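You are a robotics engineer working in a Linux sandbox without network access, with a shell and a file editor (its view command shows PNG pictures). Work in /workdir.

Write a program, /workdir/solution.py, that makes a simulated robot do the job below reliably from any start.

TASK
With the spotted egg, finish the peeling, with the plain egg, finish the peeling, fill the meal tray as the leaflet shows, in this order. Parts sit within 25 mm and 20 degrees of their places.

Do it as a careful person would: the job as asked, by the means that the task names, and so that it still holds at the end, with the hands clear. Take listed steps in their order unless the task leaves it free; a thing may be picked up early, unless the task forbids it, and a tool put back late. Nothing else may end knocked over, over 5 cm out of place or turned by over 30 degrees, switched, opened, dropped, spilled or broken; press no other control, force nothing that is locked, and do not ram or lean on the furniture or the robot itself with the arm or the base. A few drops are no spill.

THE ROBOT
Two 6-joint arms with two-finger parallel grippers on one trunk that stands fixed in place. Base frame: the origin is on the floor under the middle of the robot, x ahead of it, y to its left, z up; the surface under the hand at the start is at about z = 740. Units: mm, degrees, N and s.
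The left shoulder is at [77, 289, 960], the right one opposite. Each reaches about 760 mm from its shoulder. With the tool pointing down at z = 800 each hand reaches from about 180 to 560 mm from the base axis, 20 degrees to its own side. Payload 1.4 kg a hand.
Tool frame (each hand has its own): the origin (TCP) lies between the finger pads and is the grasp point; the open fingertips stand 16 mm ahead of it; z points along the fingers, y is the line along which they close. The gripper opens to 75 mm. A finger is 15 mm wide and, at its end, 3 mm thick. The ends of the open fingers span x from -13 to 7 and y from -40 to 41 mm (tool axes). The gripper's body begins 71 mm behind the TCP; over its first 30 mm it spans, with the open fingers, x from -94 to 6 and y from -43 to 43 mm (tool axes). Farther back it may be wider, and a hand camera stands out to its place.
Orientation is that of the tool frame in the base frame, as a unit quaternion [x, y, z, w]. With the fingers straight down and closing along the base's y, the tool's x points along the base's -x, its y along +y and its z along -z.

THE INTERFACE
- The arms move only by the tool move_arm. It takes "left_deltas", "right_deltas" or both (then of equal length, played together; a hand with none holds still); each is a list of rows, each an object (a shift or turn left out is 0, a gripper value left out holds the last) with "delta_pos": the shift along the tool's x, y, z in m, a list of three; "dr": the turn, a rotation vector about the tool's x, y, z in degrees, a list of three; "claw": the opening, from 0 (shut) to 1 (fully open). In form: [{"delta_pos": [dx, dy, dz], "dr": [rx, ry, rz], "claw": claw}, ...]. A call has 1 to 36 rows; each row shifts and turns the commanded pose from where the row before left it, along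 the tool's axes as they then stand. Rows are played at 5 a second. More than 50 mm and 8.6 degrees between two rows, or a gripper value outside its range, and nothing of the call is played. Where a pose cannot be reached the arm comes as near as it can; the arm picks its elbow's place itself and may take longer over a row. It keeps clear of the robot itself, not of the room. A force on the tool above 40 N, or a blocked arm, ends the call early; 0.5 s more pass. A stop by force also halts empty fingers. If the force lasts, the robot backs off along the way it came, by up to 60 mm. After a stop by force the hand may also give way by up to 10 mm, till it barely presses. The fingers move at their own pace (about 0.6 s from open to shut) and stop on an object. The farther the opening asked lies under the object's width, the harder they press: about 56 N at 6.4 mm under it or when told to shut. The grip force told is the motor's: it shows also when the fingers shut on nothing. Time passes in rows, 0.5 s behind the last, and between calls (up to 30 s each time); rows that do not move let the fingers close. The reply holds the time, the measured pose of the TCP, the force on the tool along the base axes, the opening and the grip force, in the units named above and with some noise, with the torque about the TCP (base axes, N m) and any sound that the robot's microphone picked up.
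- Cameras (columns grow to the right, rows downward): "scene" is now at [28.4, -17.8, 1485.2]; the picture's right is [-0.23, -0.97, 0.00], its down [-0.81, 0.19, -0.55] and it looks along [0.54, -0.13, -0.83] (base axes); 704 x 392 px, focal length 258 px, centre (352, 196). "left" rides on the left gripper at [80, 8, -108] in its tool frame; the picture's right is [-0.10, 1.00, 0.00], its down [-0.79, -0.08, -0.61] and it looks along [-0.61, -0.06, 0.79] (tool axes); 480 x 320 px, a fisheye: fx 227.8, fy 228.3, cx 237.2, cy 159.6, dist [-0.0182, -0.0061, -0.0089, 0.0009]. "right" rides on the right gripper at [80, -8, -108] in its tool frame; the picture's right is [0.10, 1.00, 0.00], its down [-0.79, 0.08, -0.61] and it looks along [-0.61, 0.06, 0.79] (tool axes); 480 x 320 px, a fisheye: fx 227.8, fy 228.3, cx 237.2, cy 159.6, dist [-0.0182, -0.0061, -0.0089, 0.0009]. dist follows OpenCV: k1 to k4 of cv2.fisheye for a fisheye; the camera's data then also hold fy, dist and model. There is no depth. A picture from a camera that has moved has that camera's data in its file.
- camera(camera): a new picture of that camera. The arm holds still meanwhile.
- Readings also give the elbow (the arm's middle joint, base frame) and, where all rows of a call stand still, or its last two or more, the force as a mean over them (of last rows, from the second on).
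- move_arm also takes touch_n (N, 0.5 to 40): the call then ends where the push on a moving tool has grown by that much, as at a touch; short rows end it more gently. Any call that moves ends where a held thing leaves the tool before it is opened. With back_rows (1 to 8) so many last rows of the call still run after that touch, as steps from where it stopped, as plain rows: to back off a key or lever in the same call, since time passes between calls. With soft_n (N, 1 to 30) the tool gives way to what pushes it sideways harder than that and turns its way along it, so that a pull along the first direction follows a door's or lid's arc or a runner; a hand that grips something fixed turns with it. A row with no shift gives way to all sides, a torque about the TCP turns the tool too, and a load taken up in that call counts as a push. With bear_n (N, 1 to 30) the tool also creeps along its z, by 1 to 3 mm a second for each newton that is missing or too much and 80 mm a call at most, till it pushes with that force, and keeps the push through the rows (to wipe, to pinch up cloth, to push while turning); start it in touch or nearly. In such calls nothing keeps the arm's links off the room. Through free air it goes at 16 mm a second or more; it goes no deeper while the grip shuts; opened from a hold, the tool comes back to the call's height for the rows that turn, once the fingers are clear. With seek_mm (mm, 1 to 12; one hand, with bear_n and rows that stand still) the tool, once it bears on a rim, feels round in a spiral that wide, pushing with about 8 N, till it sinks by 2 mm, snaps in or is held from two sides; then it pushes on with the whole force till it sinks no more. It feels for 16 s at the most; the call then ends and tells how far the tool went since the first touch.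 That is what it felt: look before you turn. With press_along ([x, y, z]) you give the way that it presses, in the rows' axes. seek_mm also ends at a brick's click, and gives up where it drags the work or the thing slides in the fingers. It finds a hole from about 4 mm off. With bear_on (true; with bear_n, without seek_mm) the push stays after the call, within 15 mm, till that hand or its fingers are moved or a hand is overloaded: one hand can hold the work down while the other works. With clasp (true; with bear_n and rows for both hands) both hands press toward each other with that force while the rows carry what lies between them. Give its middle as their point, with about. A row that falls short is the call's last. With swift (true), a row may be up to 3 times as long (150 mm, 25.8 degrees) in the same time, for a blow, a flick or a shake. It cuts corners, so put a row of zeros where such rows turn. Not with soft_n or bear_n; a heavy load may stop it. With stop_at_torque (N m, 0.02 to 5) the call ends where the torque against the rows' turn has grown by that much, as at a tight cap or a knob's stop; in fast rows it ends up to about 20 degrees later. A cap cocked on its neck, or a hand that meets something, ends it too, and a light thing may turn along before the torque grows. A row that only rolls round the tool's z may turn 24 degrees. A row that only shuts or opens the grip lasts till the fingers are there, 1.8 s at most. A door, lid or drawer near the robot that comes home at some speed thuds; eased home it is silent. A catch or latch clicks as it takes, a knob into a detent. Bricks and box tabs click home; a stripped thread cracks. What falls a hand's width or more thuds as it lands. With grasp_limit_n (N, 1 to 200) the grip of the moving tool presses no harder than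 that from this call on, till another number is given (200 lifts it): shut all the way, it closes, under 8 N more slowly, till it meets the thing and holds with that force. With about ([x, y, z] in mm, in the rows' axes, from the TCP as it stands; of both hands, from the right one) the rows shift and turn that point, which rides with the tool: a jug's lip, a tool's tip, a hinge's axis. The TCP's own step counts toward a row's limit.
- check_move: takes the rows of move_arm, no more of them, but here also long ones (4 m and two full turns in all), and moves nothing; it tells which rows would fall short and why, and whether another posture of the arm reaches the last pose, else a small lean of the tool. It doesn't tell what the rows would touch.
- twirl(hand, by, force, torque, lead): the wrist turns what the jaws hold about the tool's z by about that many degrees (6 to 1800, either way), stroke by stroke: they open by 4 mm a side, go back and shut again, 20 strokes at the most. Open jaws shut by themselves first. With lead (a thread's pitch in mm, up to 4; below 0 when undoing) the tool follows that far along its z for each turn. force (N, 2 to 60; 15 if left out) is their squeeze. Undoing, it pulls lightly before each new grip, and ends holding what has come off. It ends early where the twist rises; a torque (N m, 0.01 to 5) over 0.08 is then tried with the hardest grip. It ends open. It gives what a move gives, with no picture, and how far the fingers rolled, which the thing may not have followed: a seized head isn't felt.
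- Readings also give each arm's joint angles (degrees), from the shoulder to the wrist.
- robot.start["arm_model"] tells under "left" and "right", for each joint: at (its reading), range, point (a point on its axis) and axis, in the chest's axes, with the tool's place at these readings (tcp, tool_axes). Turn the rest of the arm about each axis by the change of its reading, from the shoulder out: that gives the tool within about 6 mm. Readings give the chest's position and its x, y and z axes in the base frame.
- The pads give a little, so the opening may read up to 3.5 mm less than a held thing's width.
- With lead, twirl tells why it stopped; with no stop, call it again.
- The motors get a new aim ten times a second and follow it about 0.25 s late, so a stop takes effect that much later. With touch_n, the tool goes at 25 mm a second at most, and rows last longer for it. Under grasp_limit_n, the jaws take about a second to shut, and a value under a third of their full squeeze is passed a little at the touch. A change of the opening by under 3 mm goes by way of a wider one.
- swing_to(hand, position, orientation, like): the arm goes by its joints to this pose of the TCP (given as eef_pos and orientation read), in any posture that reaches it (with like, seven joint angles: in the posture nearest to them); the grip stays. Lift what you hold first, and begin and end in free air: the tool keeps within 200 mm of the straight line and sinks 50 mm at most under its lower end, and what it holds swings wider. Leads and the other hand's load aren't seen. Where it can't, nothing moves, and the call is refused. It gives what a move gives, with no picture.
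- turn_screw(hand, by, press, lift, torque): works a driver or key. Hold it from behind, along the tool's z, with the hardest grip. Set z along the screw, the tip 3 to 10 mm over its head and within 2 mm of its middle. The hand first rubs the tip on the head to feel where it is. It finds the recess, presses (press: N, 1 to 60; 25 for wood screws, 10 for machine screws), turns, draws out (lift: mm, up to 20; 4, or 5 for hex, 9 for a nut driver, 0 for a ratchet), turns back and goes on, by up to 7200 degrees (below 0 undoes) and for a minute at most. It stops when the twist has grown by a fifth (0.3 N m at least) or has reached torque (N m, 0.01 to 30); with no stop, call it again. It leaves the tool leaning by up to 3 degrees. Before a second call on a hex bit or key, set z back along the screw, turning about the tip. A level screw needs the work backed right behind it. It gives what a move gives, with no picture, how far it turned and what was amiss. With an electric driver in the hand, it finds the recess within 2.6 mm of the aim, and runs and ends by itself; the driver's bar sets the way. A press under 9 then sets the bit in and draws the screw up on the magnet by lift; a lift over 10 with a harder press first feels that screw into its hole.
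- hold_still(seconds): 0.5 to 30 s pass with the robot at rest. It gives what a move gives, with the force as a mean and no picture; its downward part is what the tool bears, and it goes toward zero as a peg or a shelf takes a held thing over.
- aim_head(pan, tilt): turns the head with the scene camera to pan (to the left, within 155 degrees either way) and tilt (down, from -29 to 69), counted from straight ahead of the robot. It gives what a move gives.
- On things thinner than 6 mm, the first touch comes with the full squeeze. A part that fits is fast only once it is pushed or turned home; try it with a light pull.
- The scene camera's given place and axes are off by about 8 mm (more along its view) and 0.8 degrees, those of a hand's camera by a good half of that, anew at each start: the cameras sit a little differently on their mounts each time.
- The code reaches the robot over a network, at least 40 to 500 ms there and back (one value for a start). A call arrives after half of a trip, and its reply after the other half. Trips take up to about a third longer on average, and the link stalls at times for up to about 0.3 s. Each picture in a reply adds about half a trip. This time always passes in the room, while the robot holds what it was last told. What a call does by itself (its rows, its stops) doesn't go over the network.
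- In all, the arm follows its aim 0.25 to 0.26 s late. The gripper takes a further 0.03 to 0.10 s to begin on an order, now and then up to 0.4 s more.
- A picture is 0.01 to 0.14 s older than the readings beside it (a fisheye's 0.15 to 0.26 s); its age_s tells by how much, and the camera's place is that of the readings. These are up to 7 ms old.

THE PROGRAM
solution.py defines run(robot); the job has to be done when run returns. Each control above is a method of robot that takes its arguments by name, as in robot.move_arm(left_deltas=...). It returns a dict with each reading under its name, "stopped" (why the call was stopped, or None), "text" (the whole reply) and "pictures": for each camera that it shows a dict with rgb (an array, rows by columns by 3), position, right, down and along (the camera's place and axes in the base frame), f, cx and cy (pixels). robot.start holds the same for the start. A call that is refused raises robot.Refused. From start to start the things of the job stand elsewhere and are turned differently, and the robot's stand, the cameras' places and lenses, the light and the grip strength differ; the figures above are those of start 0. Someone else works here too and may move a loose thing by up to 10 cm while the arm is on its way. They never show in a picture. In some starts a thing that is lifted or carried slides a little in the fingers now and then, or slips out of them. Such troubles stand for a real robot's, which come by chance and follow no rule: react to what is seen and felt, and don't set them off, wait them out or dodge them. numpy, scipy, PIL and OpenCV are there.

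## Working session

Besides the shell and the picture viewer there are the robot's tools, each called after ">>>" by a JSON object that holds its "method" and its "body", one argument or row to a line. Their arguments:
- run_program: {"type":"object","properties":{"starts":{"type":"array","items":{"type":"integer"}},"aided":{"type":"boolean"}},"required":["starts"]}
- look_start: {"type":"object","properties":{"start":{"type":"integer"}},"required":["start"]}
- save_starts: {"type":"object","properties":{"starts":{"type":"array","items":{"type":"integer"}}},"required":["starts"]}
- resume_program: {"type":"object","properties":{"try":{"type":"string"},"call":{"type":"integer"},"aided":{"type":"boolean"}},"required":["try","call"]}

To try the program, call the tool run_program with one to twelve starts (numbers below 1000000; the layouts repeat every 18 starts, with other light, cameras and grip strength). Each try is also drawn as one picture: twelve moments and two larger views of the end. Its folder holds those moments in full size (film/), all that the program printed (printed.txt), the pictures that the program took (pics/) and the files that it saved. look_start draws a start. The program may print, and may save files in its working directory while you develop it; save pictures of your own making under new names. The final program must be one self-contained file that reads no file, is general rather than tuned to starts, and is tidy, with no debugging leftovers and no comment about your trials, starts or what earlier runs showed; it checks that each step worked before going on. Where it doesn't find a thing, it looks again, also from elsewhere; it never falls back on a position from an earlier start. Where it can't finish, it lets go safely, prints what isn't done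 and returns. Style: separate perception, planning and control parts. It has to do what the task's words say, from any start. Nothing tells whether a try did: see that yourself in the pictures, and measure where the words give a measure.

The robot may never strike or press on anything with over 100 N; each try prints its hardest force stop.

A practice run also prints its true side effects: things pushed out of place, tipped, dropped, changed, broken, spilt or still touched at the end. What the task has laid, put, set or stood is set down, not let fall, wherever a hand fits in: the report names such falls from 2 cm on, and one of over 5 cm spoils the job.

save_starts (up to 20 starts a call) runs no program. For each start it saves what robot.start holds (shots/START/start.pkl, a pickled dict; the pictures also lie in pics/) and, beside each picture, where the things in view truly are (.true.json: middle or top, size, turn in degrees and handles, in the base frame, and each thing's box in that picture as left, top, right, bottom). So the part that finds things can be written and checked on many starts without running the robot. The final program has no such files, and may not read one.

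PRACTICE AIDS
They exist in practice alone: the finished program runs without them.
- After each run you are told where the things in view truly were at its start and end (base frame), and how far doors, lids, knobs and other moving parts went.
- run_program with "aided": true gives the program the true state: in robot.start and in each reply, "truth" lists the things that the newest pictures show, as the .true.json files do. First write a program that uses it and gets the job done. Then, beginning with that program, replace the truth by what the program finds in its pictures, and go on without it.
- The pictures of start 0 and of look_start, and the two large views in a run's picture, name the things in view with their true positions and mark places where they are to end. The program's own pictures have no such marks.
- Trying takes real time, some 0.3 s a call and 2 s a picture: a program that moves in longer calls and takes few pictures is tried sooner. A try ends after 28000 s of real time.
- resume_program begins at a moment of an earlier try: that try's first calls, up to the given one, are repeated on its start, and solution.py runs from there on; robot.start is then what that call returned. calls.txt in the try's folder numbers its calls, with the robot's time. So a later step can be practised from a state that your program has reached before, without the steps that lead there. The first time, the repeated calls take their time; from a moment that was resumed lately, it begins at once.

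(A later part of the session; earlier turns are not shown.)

```bash
cd /workdir && ls && wc -l src/*.py && cat build.sh && cat src/a_geometry.py
```

```text
build.sh
dev
pics
runs
shots
solution.py
src
start0
tmp
  329 src/a_geometry.py
  644 src/b_perception.py
  510 src/c_planning.py
  173 src/d_control.py
  342 src/e_job.py
 1998 total
#!/bin/sh
# build.sh [extra files]: the parts in src/ joined into solution.py
cd /workdir && python - "$@" <<'PY'
import glob,sys
parts=[open(f).read().strip('\n') for f in sorted(glob.glob('src/[a-e]_*.py'))+sys.argv[1:]]
s='\n\n\n'.join(parts)+'\n'; compile(s,'solution.py','exec'); open('solution.py','w').write(s); print(len(s.split('\n')),'lines')
PY
"""Peel two eggs in their dish, then fill the meal tray as its leaflet shows.

Units are mm, degrees, N and s. A pose is a 4 x 4 matrix in the base frame;
most functions also take stacks of poses.
"""
from copy import copy
from dataclasses import dataclass, replace
from functools import cached_property

import cv2
import numpy as np
from scipy.ndimage import map_coordinates
from scipy.optimize import least_squares, linear_sum_assignment
from scipy.spatial.transform import Rotation

# ======================================================================
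# Geometry
# ======================================================================

X, Y, Z = np.eye(3)


def turn(axis, degrees):
    """Pose that turns about an axis through the origin."""
    vector = np.asarray(degrees, float)[..., None] * axis
    T = np.zeros(vector.shape[:-1] + (4, 4))
    R = Rotation.from_rotvec(vector.reshape(-1, 3), degrees=True).as_matrix()
    T[..., :3, :3] = R.reshape(vector.shape[:-1] + (3, 3))
    T[..., 3, 3] = 1
    return T


def shift(offset):
    """Pose that only shifts."""
    offset = np.asarray(offset, float)
    T = np.tile(np.eye(4), offset.shape[:-1] + (1, 1))
    T[..., :3, 3] = offset
    return T


def at(T):
    """Position of a pose."""
    return T[..., :3, 3]


def attitude(T):
    """The pose without its position."""
    return shift(-at(T)) @ T


def inverse(T):
    return np.linalg.inv(T)


def transform(T, points):
    return points @ np.swapaxes(T[..., :3, :3], -1, -2) + at(T)[..., None, :]


def nudged(T, step):
    """The pose shifted by step[:3] and turned about its own origin by step[3:] (base axes)."""
    return shift(at(T) + step[..., :3]) @ turn(step[..., 3:], 1.0) @ attitude(T)


def step_between(A, B):
    """The step for which nudged(A, step) is B."""
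    rotation = Rotation.from_matrix(B[:3, :3] @ A[:3, :3].T).as_rotvec(degrees=True)
    return np.r_[at(B) - at(A), rotation]


def yaw_of(T):
    return np.degrees(np.arctan2(T[..., 1, 0], T[..., 0, 0]))


def level(position, yaw):
    """Pose of a thing that lies level."""
    return shift(position) @ turn(Z, yaw)


def levelled(T):
    """The pose without its slant."""
    return level(at(T), yaw_of(T))


def wrap(angle, period=360.0):
    return (angle + period / 2) % period - period / 2


def norm(vectors):
    return np.linalg.norm(vectors, axis=-1)


def unit(vectors):
    return vectors / (norm(vectors)[..., None] + 1e-9)


def dot(a, b):
    return np.sum(a * b, axis=-1)


def ramp(value, zero, one):
    return np.clip((value - zero) / (one - zero), 0, 1)


def combinations(*values):
    """All combinations of the values, as one flat array for each."""
    return [grid.ravel() for grid in np.meshgrid(*values, indexing='ij')]


def tool_attitude(closing, lean=0.0, tilt=0.0):
    """Fingers down and closing along the yaw `closing`; `lean` tips the hand about that
    line toward its camera, and `tilt` takes that line out of the level."""
    return turn(Z, np.asarray(closing) - 90) @ turn(X, tilt) @ turn(Y, 180 - np.asarray(lean))


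# ---------------------------------------------------------------- the arms

SIDE = {'left': 1, 'right': -1}
UPPER_ARM, FOREARM, WRIST_LINK, SHOULDER_OFFSET = 264.0, 252.24, 74.0, 20.0
FOREARM_KINK = 13.76
WRIST_IN_TOOL = np.array([-44.0, 0.0, -166.3])
JOINT_LIMITS = np.array([[-140, 140], [-88, 118], [2, 175], [-88, 88], [-88, 88], [-118, 118]], float)
FULL_OPENING = 75.0
FINGERTIP = 16.0


def arm_base(hand):
    return np.array([60.0, 300.0 * SIDE[hand], 960.0])


def azimuth(hand, position):
    offset = position - arm_base(hand)
    return np.degrees(np.arctan2(offset[..., 1], offset[..., 0]))


def joints(hand, T):
    """Joint angles for a tool pose, and the length that the stretched arm would have to spare."""
    wrist = transform(T, WRIST_IN_TOOL[None])[..., 0, :] - arm_base(hand)
    swing = np.arctan2(wrist[..., 1], wrist[..., 0])
    out = np.stack([np.cos(swing), np.sin(swing), 0 * swing], -1)
    x, z = T[..., :3, 0], T[..., :3, 2]
    pitch = np.arctan2(dot(z, out), -z[..., 2])
    r = dot(wrist, out) - WRIST_LINK * np.sin(pitch) - SHOULDER_OFFSET
    h = wrist[..., 2] + WRIST_LINK * np.cos(pitch)
    d = np.hypot(r, h)

    def corner(a, b, opposite):
        return np.degrees(np.arccos(np.clip((a * a + b * b - opposite ** 2) / (2 * a * b), -1, 1)))

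    shoulder = np.degrees(np.arctan2(r, h)) - corner(UPPER_ARM, d, FOREARM)
    elbow = 180 - corner(UPPER_ARM, FOREARM, d) + FOREARM_KINK
    sideways = np.arcsin(np.clip(dot(z, np.cross(Z, out)), -1, 1))
    unrolled = -np.cos(pitch)[..., None] * out - np.sin(pitch)[..., None] * Z
    roll = np.arctan2(dot(x, np.cross(z, unrolled)), dot(x, unrolled))
    q = np.stack([np.degrees(swing), shoulder, elbow, 180 - np.degrees(pitch) - shoulder - elbow,
                  np.degrees(sideways), np.degrees(roll)], -1)
    return q, UPPER_ARM + FOREARM - d


def tool_pose(hand, q):
    """The tool pose for joint angles."""
    swing, shoulder, elbow, wrist, sideways, roll = np.moveaxis(q, -1, 0)
    return (shift(arm_base(hand)) @ turn(Z, swing) @ shift(SHOULDER_OFFSET * X)
            @ turn(Y, shoulder) @ shift(UPPER_ARM * Z)
            @ turn(Y, elbow - FOREARM_KINK) @ shift(FOREARM * Z)
            @ turn(Y, wrist + FOREARM_KINK) @ shift(WRIST_LINK * Z)
            @ turn(X, -sideways) @ turn(Z, roll) @ shift(-WRIST_IN_TOOL))


def reach_margin(hand, T):
    """How far a tool pose lies inside the arm's reach: the least of mm and degrees to spare."""
    q, spare = joints(hand, T)
    return np.minimum(spare, np.minimum(q - JOINT_LIMITS[:, 0], JOINT_LIMITS[:, 1] - q).min(-1))


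# ---------------------------------------------------------------- the things

TABLE_Z = 740.0


def rounded_rectangle(length, width, radius, z):
    angle = np.radians(np.repeat([0, 90, 180, 270], 7) + np.tile(np.linspace(0, 90, 7), 4))
    corners = np.repeat([[1, 1], [-1, 1], [-1, -1], [1, -1]], 7, 0) * [length / 2 - radius, width / 2 - radius]
    return np.c_[corners + radius * np.c_[np.cos(angle), np.sin(angle)], np.full(len(angle), z)]


def revolved(xs, radii):
    """Points on a body that is round about its x axis."""
    angle = np.radians(np.arange(0, 360, 12))
    return np.vstack([np.c_[np.full(len(angle), x), r * np.cos(angle), r * np.sin(angle)]
                      for x, r in zip(xs, radii)])


def ovoid(size, taper=0.0):
    angle = np.radians(np.linspace(4, 176, 21))
    return revolved(np.cos(angle), np.sin(angle) * (1 - taper * np.cos(angle))) * np.array(size) / 2


@dataclass(frozen=True, eq=False)
class Kind:
    """A sort of thing. Its frame is at its middle, with x along its length."""
    name: str
    size: tuple
    corner: float           # radius of its corners, seen from above
    edge: float             # radius of its upper and lower edges
    period: float           # turn about the vertical after which it looks the same; 0 if round
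    outline: np.ndarray     # points whose silhouette has the kind's colour

    @property
    def half(self):
        return np.array(self.size, float) / 2


EGG_TAPER = 0.12
EGG = Kind('egg', (56.5, 44, 44), 22, 22, 360, ovoid((56, 43.4, 43.4), EGG_TAPER))
ROLL = Kind('roll', (118, 37, 35), 17.5, 17.5, 180,
            revolved([-58, -56, -52, -47, -41, 41, 47, 52, 56, 58], [7, 11, 15, 17.2, 18, 18, 17.2, 15, 11, 7]) * [1, 0.98, 1.05])
TEMPEH = Kind('tempeh', (68, 44, 19), 4, 2, 180,
              np.vstack([rounded_rectangle(69 - cut, 45 - cut, 6, z)
                         for cut, z in ((4, -9.5), (0, -7), (0, 6), (4, 8.5))]))
TUB = Kind('tub', (48, 48, 29), 24, 1, 0, rounded_rectangle(33.4, 33.4, 16.7, 15))
TANGERINE = Kind('tangerine', (52, 52, 46), 26, 23, 0, ovoid((54, 54, 54)))
DISH = Kind('dish', (210, 180, 30), 36, 0, 180,
            np.vstack([rounded_rectangle(210, 180, 36, 15), rounded_rectangle(186, 156, 25, -15)]))
PLATTER = Kind('platter', (200, 300, 14), 22, 0, 180, rounded_rectangle(200, 300, 22, 7))
TRAY = Kind('tray', (280, 216, 26), 18, 0, 360, rounded_rectangle(280, 216, 18, 13))

# The hollows of each vessel: floor thickness, how far the walls slope in, corner radius,
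# and for each hollow its middle x, middle y, length and width at the rim.
HOLLOWS = {DISH: (3.0, 12.0, 33.0, [(0, 0, 204, 174)]),
           PLATTER: (4.0, 4.0, 19.0, [(0, 0, 194, 294)]),
           TRAY: (1.5, 4.0, 15.0, [(-73.4, 55.7, 110.2, 80.5), (22.5, 55.7, 62.4, 80.5), (95.8, 55.7, 66.3, 80.5),
                                   (-54.4, -45.7, 148.2, 101.7), (78.8, -45.7, 99.7, 101.7)])}

# The leaflet's frame is at the middle of its lower edge, with x pointing behind it.
LEAFLET_WIDTH, LEAFLET_LENGTH, LEAFLET_LEAN = 420.0, 297.0, 27.0

# What the leaflet shows, in its order: thing, kind, x, y and yaw in the tray's frame.
MEAL = (('spotted egg', EGG, -98.0, 55.7, 90.0), ('plain egg', EGG, -48.8, 55.7, 90.0),
        ('first roll', ROLL, -54.4, -22.7, 0.0), ('second roll', ROLL, -54.4, -68.7, 0.0),
        ('tempeh', TEMPEH, 78.8, -45.7, 0.0), ('tub', TUB, 22.5, 55.7, 0.0),
        ('tangerine', TANGERINE, 95.8, 55.7, 0.0))

# An egg's x points to its pointed end and its z to the patch that is already peeled.
# The shell that is left lies in these directions: on both flanks, opposite the patch, on the blunt end.
SHELL_PIECES = np.array([Y, -Y, -Z, -X])
FLANKS, UNDERSIDE, CAP = (0, 1), 2, 3

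# The edge of that shell: degrees round from the patch, and degrees from the pointed end.
SHELL_EDGE = np.array([[-180, 52], [-92, 43], [-55, 48], [-42, 58], [-30, 72], [-38, 103], [-20, 113], [-4, 121],
                       [18, 106], [35, 102], [38, 64], [78, 53], [180, 52]], float)


def on_egg(around, from_tip):
    """Points on an egg (its own frame) and its normals there."""
    around, from_tip = np.radians(around), np.radians(from_tip)
    sphere = np.stack([np.cos(from_tip), np.sin(from_tip) * np.sin(around), np.sin(from_tip) * np.cos(around)], -1)
    return sphere * EGG.half * (1 - EGG_TAPER * sphere[:, :1] * [0, 1, 1]), unit(sphere / EGG.half)


def is_bare(points):
    """Which points on an egg (its own frame) had no shell to begin with."""
    around = np.degrees(np.arctan2(points[:, 1], points[:, 2]))
    from_tip = np.degrees(np.arccos(np.clip(points[:, 0] / EGG.half[0], -1, 1)))
    return from_tip < np.interp(around, np.sort(SHELL_EDGE[:, 0]), SHELL_EDGE[:, 1])


def prism_distance(points, half, corner, edge=0.0):
    """Signed distance to a box with rounded upright corners and rounded upper and lower edges."""
    dx, dy = abs(points[..., 0]) - half[0] + corner, abs(points[..., 1]) - half[1] + corner
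    side = np.hypot(dx.clip(0), dy.clip(0)) + np.minimum(np.maximum(dx, dy), 0) - corner + edge
    dz = abs(points[..., 2]) - half[2] + edge
    return np.hypot(side.clip(0), dz.clip(0)) + np.minimum(np.maximum(side, dz), 0) - edge


def hollow_distance(kind, points, floor=True):
    """Signed distance to the free space inside a vessel (its own frame), which is open upward."""
    thickness, slope, corner, hollows = HOLLOWS[kind]
    inset = slope * ramp(points[..., 2], kind.half[2], thickness - kind.half[2])
    middle_z = thickness - kind.half[2] + 500 if floor else 0
    return np.min([prism_distance(points - [x, y, middle_z], (length / 2 - inset, width / 2 - inset, 500), corner - inset)
                   for x, y, length, width in hollows], 0)


@dataclass(eq=False)
class Thing:
    name: str
    kind: Kind
    pose: np.ndarray = None

    def distance(self, points, floor=True):
        """Signed distance from points to the thing's surface; of a vessel, with or without its floor."""
        local = transform(inverse(self.pose), points)
        outside = prism_distance(local, self.kind.half, self.kind.corner, self.kind.edge)
        if self.kind in HOLLOWS:
            near = outside < 40
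            outside[near] = np.maximum(outside[near], -hollow_distance(self.kind, local[near], floor))
        return outside

    def covers(self, position, margin=0.0):
        """Whether a position lies over or under the thing."""
        local = transform(inverse(self.pose), position[None])[0] * [1, 1, 0]
        return prism_distance(local, (*self.kind.half[:2], 500), self.kind.corner) < margin


class Table:
    """What stands on the table, as last seen."""

    def __init__(self):
        self.dish, self.tray, self.platter = (Thing(kind.name, kind) for kind in (DISH, TRAY, PLATTER))
        self.foods = [Thing(name, kind) for name, kind, *_ in MEAL]
        self.leaflet = None
        self.litter = []    # where loose pieces of shell lie, in the dish's frame

    @property
    def vessels(self):
        return [vessel for vessel in (self.dish, self.tray, self.platter) if vessel.pose is not None]

    @property
    def things(self):
        return self.vessels + [food for food in self.foods if food.pose is not None]

    @property
    def eggs(self):
        return [food for food in self.foods if food.kind is EGG]

    def at_rest(self, kind, position):
        """The position with the height that a thing of this kind has when it lies there."""
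        floors = [HOLLOWS[v.kind][0] for v in self.vessels if kind not in HOLLOWS and v.covers(position)]
        return np.r_[position[:2], TABLE_Z + max(floors, default=0) + kind.half[2]]
```

```bash
cd /workdir && cat src/e_job.py
```

```text
# ======================================================================
# The job
# ======================================================================

HEAD_AIMS = ((-5, 56), (-25, 50), (15, 50), (-5, 66))
LAST_LOOK = 28.0        # height above a grasp from which the hand aims for the last time
CARRY_HEIGHT = 44.0
RUB_FORCE, EGG_FORCE, FIRM_FORCE, TUG_FORCE = 2, 8, 15, 30
SHELL_THICKNESS = 1.7   # what a piece adds to the opening once it is loose under a pad


class Job:
    def __init__(self, robot):
        self.robot = robot
        self.table = Table()
        self.arms = [Arm(robot, hand) for hand in SIDE]
        self.held = None        # the thing in a hand
        self.hold = None        # its pose in the tool's frame
        self.peeled = []

    # ------------------------------------------------------------ moving about

    def travel(self, arm, goal):
        """Take an arm over the things to a pose, with the other arm out of the way."""
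        for other in self.arms:
            if other is not arm:
                self.park(other)
        self.fly(arm, goal)

    def fly(self, arm, goal):
        arm.trim = np.zeros(6) if self.held is None else np.r_[3 * Z, 0, 0, 0]
        opening = FULL_OPENING if self.held is None else None
        arm.follow(plan_path(self.table, arm, goal, opening or arm.opening, self.held), opening)
        self.track(arm)

    def park(self, arm):
        if norm(at(arm.pose) - at(parking(arm.hand))) > 30:
            self.fly(arm, parking(arm.hand))

    def track(self, arm):
        """Let the held thing's pose follow the hand."""
        if self.held is not None:
            self.held.pose = arm.pose @ self.hold

    # ------------------------------------------------------------ looking

    def survey(self, wanted):
        """Look over the table with the scene camera, from several aims if need be; returns what is still missing."""
        for arm in self.arms:
            self.park(arm)
        missing = list(wanted)
        for pan, tilt in HEAD_AIMS:
            self.robot.aim_head(pan=pan, tilt=tilt)
            picture = self.robot.camera(camera='scene')['pictures']['scene']
            shown = survey(View(picture, camera_pose(picture)), self.table)
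            missing = [thing for thing in missing if thing not in shown]
            if not missing:
                break
        return missing

    def look(self, arm, *wanted):
        """Look with a hand's camera, and correct the arm and the things near it; returns the view and what it shows."""
        view, tool = arm.look(), arm.pose
        if self.held is not None:
            self.track(arm)
            pose = fit_held(view, self.held, tool)
            if pose is not None:
                self.held.pose, self.hold = pose, inverse(tool) @ pose
            hide_food(view, self.held)
        shown, error = inspect(view, self.table, tool, (4, 2) if arm.calibrated else (8, 3), wanted, self.held)
        arm.correct(error)
        arm.calibrated |= any(thing.kind in HOLLOWS for thing in shown)
        self.track(arm)
        return view.moved(arm.pose @ inverse(tool)), shown

    def overlook(self, vessel, *wanted):
        """Look at a vessel and at foods in it from above."""
        move = min(filter(None, (viewpoint(arm, vessel) for arm in self.arms)), key=lambda move: move.cost, default=None)
        if move is None:
            raise Setback(f'the {vessel.name} is out of reach')
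        self.travel(move.arm, move.place)
        view, shown = self.look(move.arm, vessel, *wanted)
        if vessel not in shown:
            raise Lost(vessel)
        return view, shown

    # ------------------------------------------------------------ gripping

    def reach_for(self, thing, move, plan):
        """Bring the open fingers round a thing. `plan(arm, bound)` renews the move after each look."""
        arm = move.arm
        for _ in range(5):
            self.travel(arm, raised(move.grasp.tool))
            if thing not in self.look(arm, thing)[1]:
                raise Lost(thing)
            move = plan(arm, np.inf)
            if move is None:
                raise Setback(f'no way to grip the {thing.name}')
            if is_close(arm.pose, raised(move.grasp.tool)):
                break
        grasp, before = move.grasp, thing.pose
        arm.come_over(grasp.tool, LAST_LOOK, grasp.width + 2 * grasp.gap)
        if thing not in self.look(arm, thing)[1] or norm(at(thing.pose) - at(before)) > 12:
            raise Setback(f'the {thing.name} has moved')
        grasp.tool = shift(at(thing.pose) - at(before)) @ grasp.tool
        return move

    def take(self, thing, move, plan, force):
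        move = self.reach_for(thing, move, plan)
        arm, grasp = move.arm, move.grasp
        arm.come_down(grasp.tool)
        arm.settle(grasp.tool, 2.0)
        arm.grip(force)
        if not -9 < arm.opening - grasp.width < 7:
            raise Setback(f'the fingers did not close on the {thing.name}')
        self.held, self.hold = thing, inverse(arm.pose) @ thing.pose
        self.hold[1, 3] = 0 if thing.kind.period in (0, 360) else self.hold[1, 3]
        arm.rise(CARRY_HEIGHT, 10)
        self.track(arm)
        return move

    def placing(self, arm, places):
        """The best move of the held thing to one of the places, or None."""
        grasp = Grasps(arm.pose[None], np.array([arm.opening + 1]), np.array([RELEASE_GAP]), np.zeros(1))
        return best_place(self.table, arm, self.held, grasp, places)

    def carry(self, arm, place, places_for, vessel=None):
        """Carry the held thing over a place, renewing that after each look; returns the place and the last view."""
        wanted = [vessel] if vessel else []
        for _ in range(5):
            self.travel(arm, raised(place, CARRY_HEIGHT))
            view, shown = self.look(arm, *wanted)
            if vessel and vessel not in shown:
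                raise Lost(vessel)
            move = self.placing(arm, places_for(arm, True))
            if move is None:
                raise Setback(f'no room to set the {self.held.name} down')
            place = move.place
            if is_close(arm.pose, raised(place, CARRY_HEIGHT)):
                break
        return place, view

    def lay_down(self, arm, place, places_for, vessel=None):
        """Set the held thing down at the best of the places, and see where it has come to rest."""
        thing = self.held
        place, _ = self.carry(arm, place, places_for, vessel)
        arm.come_over(place, LAST_LOOK)
        arm.come_down(raised(place, -2))
        self.let_go(arm, release_opening(self.table, thing, arm.pose, arm.opening + 1.5))
        if thing not in self.look(arm, thing)[1]:
            raise Lost(thing)

    def let_go(self, arm, opening):
        self.track(arm)
        if self.held is not None:
            note_pose(self.table, self.held, self.held.pose)
            self.held = None
        arm.set_fingers(opening)
        arm.rise(HOVER + 10)
        arm.set_fingers(FULL_OPENING, 2)

    def pick_up(self, thing, places_for, force, firm=True):
        """Take a thing with a grip that suits one of the places; returns the move, or None if no arm has one."""
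        def plan(arm, bound):
            return plan_move(self.table, arm, thing, grasps_for(thing, firm), places_for(arm, False), bound)

        move = cheapest(self.arms, plan)
        return move and self.take(thing, move, plan, force)

    def transfer(self, thing, places_for, vessel=None, firm=True):
        """Move a thing to one of the places that `places_for(arm, fine)` gives; False if no arm can."""
        move = self.pick_up(thing, places_for, EGG_FORCE if thing.kind is EGG else FIRM_FORCE if firm else TUG_FORCE, firm)
        if move:
            self.lay_down(move.arm, move.place, places_for, vessel)
        return move is not None

    def recover(self, setback):
        """After a setback: set down what is held, lift the hands clear, and find what was lost."""
        for arm in self.arms:
            if at(arm.pose)[2] > TABLE_Z + 200:
                continue
            if self.held is not None and arm.opening > 15:
                self.track(arm)
                self.set_aside(arm)
            else:
                self.let_go(arm, min(FULL_OPENING, arm.opening + 10) if self.held is None else FULL_OPENING)
        if isinstance(setback, Lost):
            self.survey([setback.thing])

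    def set_aside(self, arm):
        """Set the held thing down at the nearest free place."""
        places = spare_places(self.table, self.held)
        move = self.placing(arm, places)
        if move is None:
            raise Setback(f'no room to set the {self.held.name} down')
        self.lay_down(arm, move.place, lambda arm, fine: places)

    def persist(self, step, done, tries):
        """Repeat a step until it is done, with a recovery after each setback."""
        setback = None
        for _ in range(tries):
            try:
                if setback is not None:
                    self.recover(setback)
                    setback = None
                if done():
                    return True
                step()
            except Setback as new:
                print('Setback:', new)
                setback = new
        return setback is None and done()

    # ------------------------------------------------------------ peeling

    def note_litter(self, position):
        self.table.litter.append(transform(inverse(self.table.dish.pose), position[None])[0])

    def scour(self, arm, piece):
        """Rub a piece of the held egg's shell off on the floor of the dish; returns whether it then lies there."""
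        table, egg = self.table, self.held

        def places_for(arm, fine):
            return scouring_places(table, arm, egg, piece)

        move = self.placing(arm, places_for(arm, True))
        if move is None:
            return False
        place, view = self.carry(arm, move.place, places_for, table.dish)
        spot, hover = at(place @ self.hold), arm.pose
        before = shell_area(view, table, spot)
        for depth in (14, 20):
            arm.come_over(place, LAST_LOOK)
            arm.take_up_slack()
            arm.scour(place, depth, SCOUR_SWAY + 2)
            arm.go(hover, 12)
            if shell_area(self.look(arm)[0], table, spot) > before + 150:
                self.note_litter(spot)
                return True
        return False

    def scour_egg(self, egg, work):
        """In one hold, rub the cap and the underside off an egg, as far as they are still to do."""
        table = self.table
        pieces = [piece for piece in (CAP, UNDERSIDE) if work[piece] > 0]

        def resting(arm, fine):
            return resting_places(table, arm, egg)

        move = self.pick_up(egg, lambda arm, fine: scouring_places(table, arm, egg, pieces[0]), FIRM_FORCE)
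        if move is None:
            return self.turn_egg(egg)
        for piece in pieces:
            work[piece] = 0 if self.scour(move.arm, piece) else work[piece] - 0.5
        move = self.placing(move.arm, resting(move.arm, True))
        if move is None:
            raise Setback(f'no room to set the {egg.name} down')
        self.lay_down(move.arm, move.place, resting, table.dish)

    def turn_egg(self, egg):
        if not self.transfer(egg, lambda arm, fine: resting_places(self.table, arm, egg), self.table.dish):
            raise Setback(f'no way to grip the {egg.name}')

    def rub_flanks(self, egg, work):
        """Slide the lightly shut fingers down an egg's flanks. Each piece that comes loose parts them a little."""
        def plan(arm, bound):
            return plan_rub(self.table, arm, egg, bound)

        move = cheapest(self.arms, plan)
        if move is None:
            return self.turn_egg(egg)
        move = self.reach_for(egg, move, plan)
        arm, top = move.arm, raised(move.grasp.tool, RUB_TO - RUB_FROM - 1)
        arm.come_down(top)
        arm.settle(top, 2.0)
        arm.grip(RUB_FORCE)
        if not -6 < arm.opening - move.grasp.width < 7:
            raise Setback(f'the fingers did not close on the {egg.name}')
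        left, snug = [piece for piece in FLANKS if work[piece] > 0], arm.opening

        def loosened():
            return max(0, int((arm.opening - snug) / SHELL_THICKNESS + 0.4))

        for side in (1, -1):
            self.note_litter(at(egg.pose) + 32 * side * arm.pose[:3, 1])
        stroke = arm.stroke_down(RUB_TO - RUB_FROM, lambda: loosened() >= len(left))
        work[left] -= stroke / 24
        work[left[:loosened()]] = 0
        self.let_go(arm, release_opening(self.table, egg, arm.pose, arm.opening + 1.5))
        if egg not in self.look(arm, egg)[1]:
            raise Lost(egg)

    def peel(self, egg):
        """Take the shell off an egg. A piece is done with once it was seen or felt to come loose,
        or has been rubbed several times as far as a piece needs."""
        work = np.ones(len(SHELL_PIECES))

        def step():
            (self.scour_egg if max(work[[CAP, UNDERSIDE]]) > 0 else self.rub_flanks)(egg, work)

        if self.persist(step, lambda: max(work) <= 0, 12):
            self.peeled.append(egg)

    # ------------------------------------------------------------ filling the tray

    def serve_step(self, food):
        """Take a food to its place or, where no arm can, to a spot from which one can."""
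        table = self.table
        if self.transfer(food, lambda arm, fine: places_near(table, food, meal_place(table, food), arm.hand, fine), table.tray):
            return
        relay = relay_places(table, self.arms, food, meal_place(table, food))
        if relay is not None and self.transfer(food, lambda arm, fine: relay):
            return
        nearer = {arm: nearer_places(table, arm, food) for arm in self.arms}
        if not any(self.transfer(food, lambda arm, fine: nearer[arm], firm=firm) for firm in (True, False)):
            raise Lost(food)

    def serve(self, food):
        self.persist(lambda: self.serve_step(food), lambda: is_served(self.table, food, 12, 20), 8)

    def work(self):
        table = self.table
        self.survey([table.dish, table.tray, table.platter, *table.foods])
        self.overlook(table.dish, *table.eggs)
        for egg in table.eggs:
            self.peel(egg)
        view, _ = self.overlook(table.tray)
        table.tray.pose = tray_direction(view, table.tray.pose)
        for food in table.foods:
            self.serve(food)
        self.overlook(table.tray)
        for arm in self.arms:
            self.park(arm)
        for food in table.foods:
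            if not is_served(table, food, 30, 45):
                print(f'Not done: the {food.name} is not in its place.')


def run(robot):
    Job(robot).work()
```

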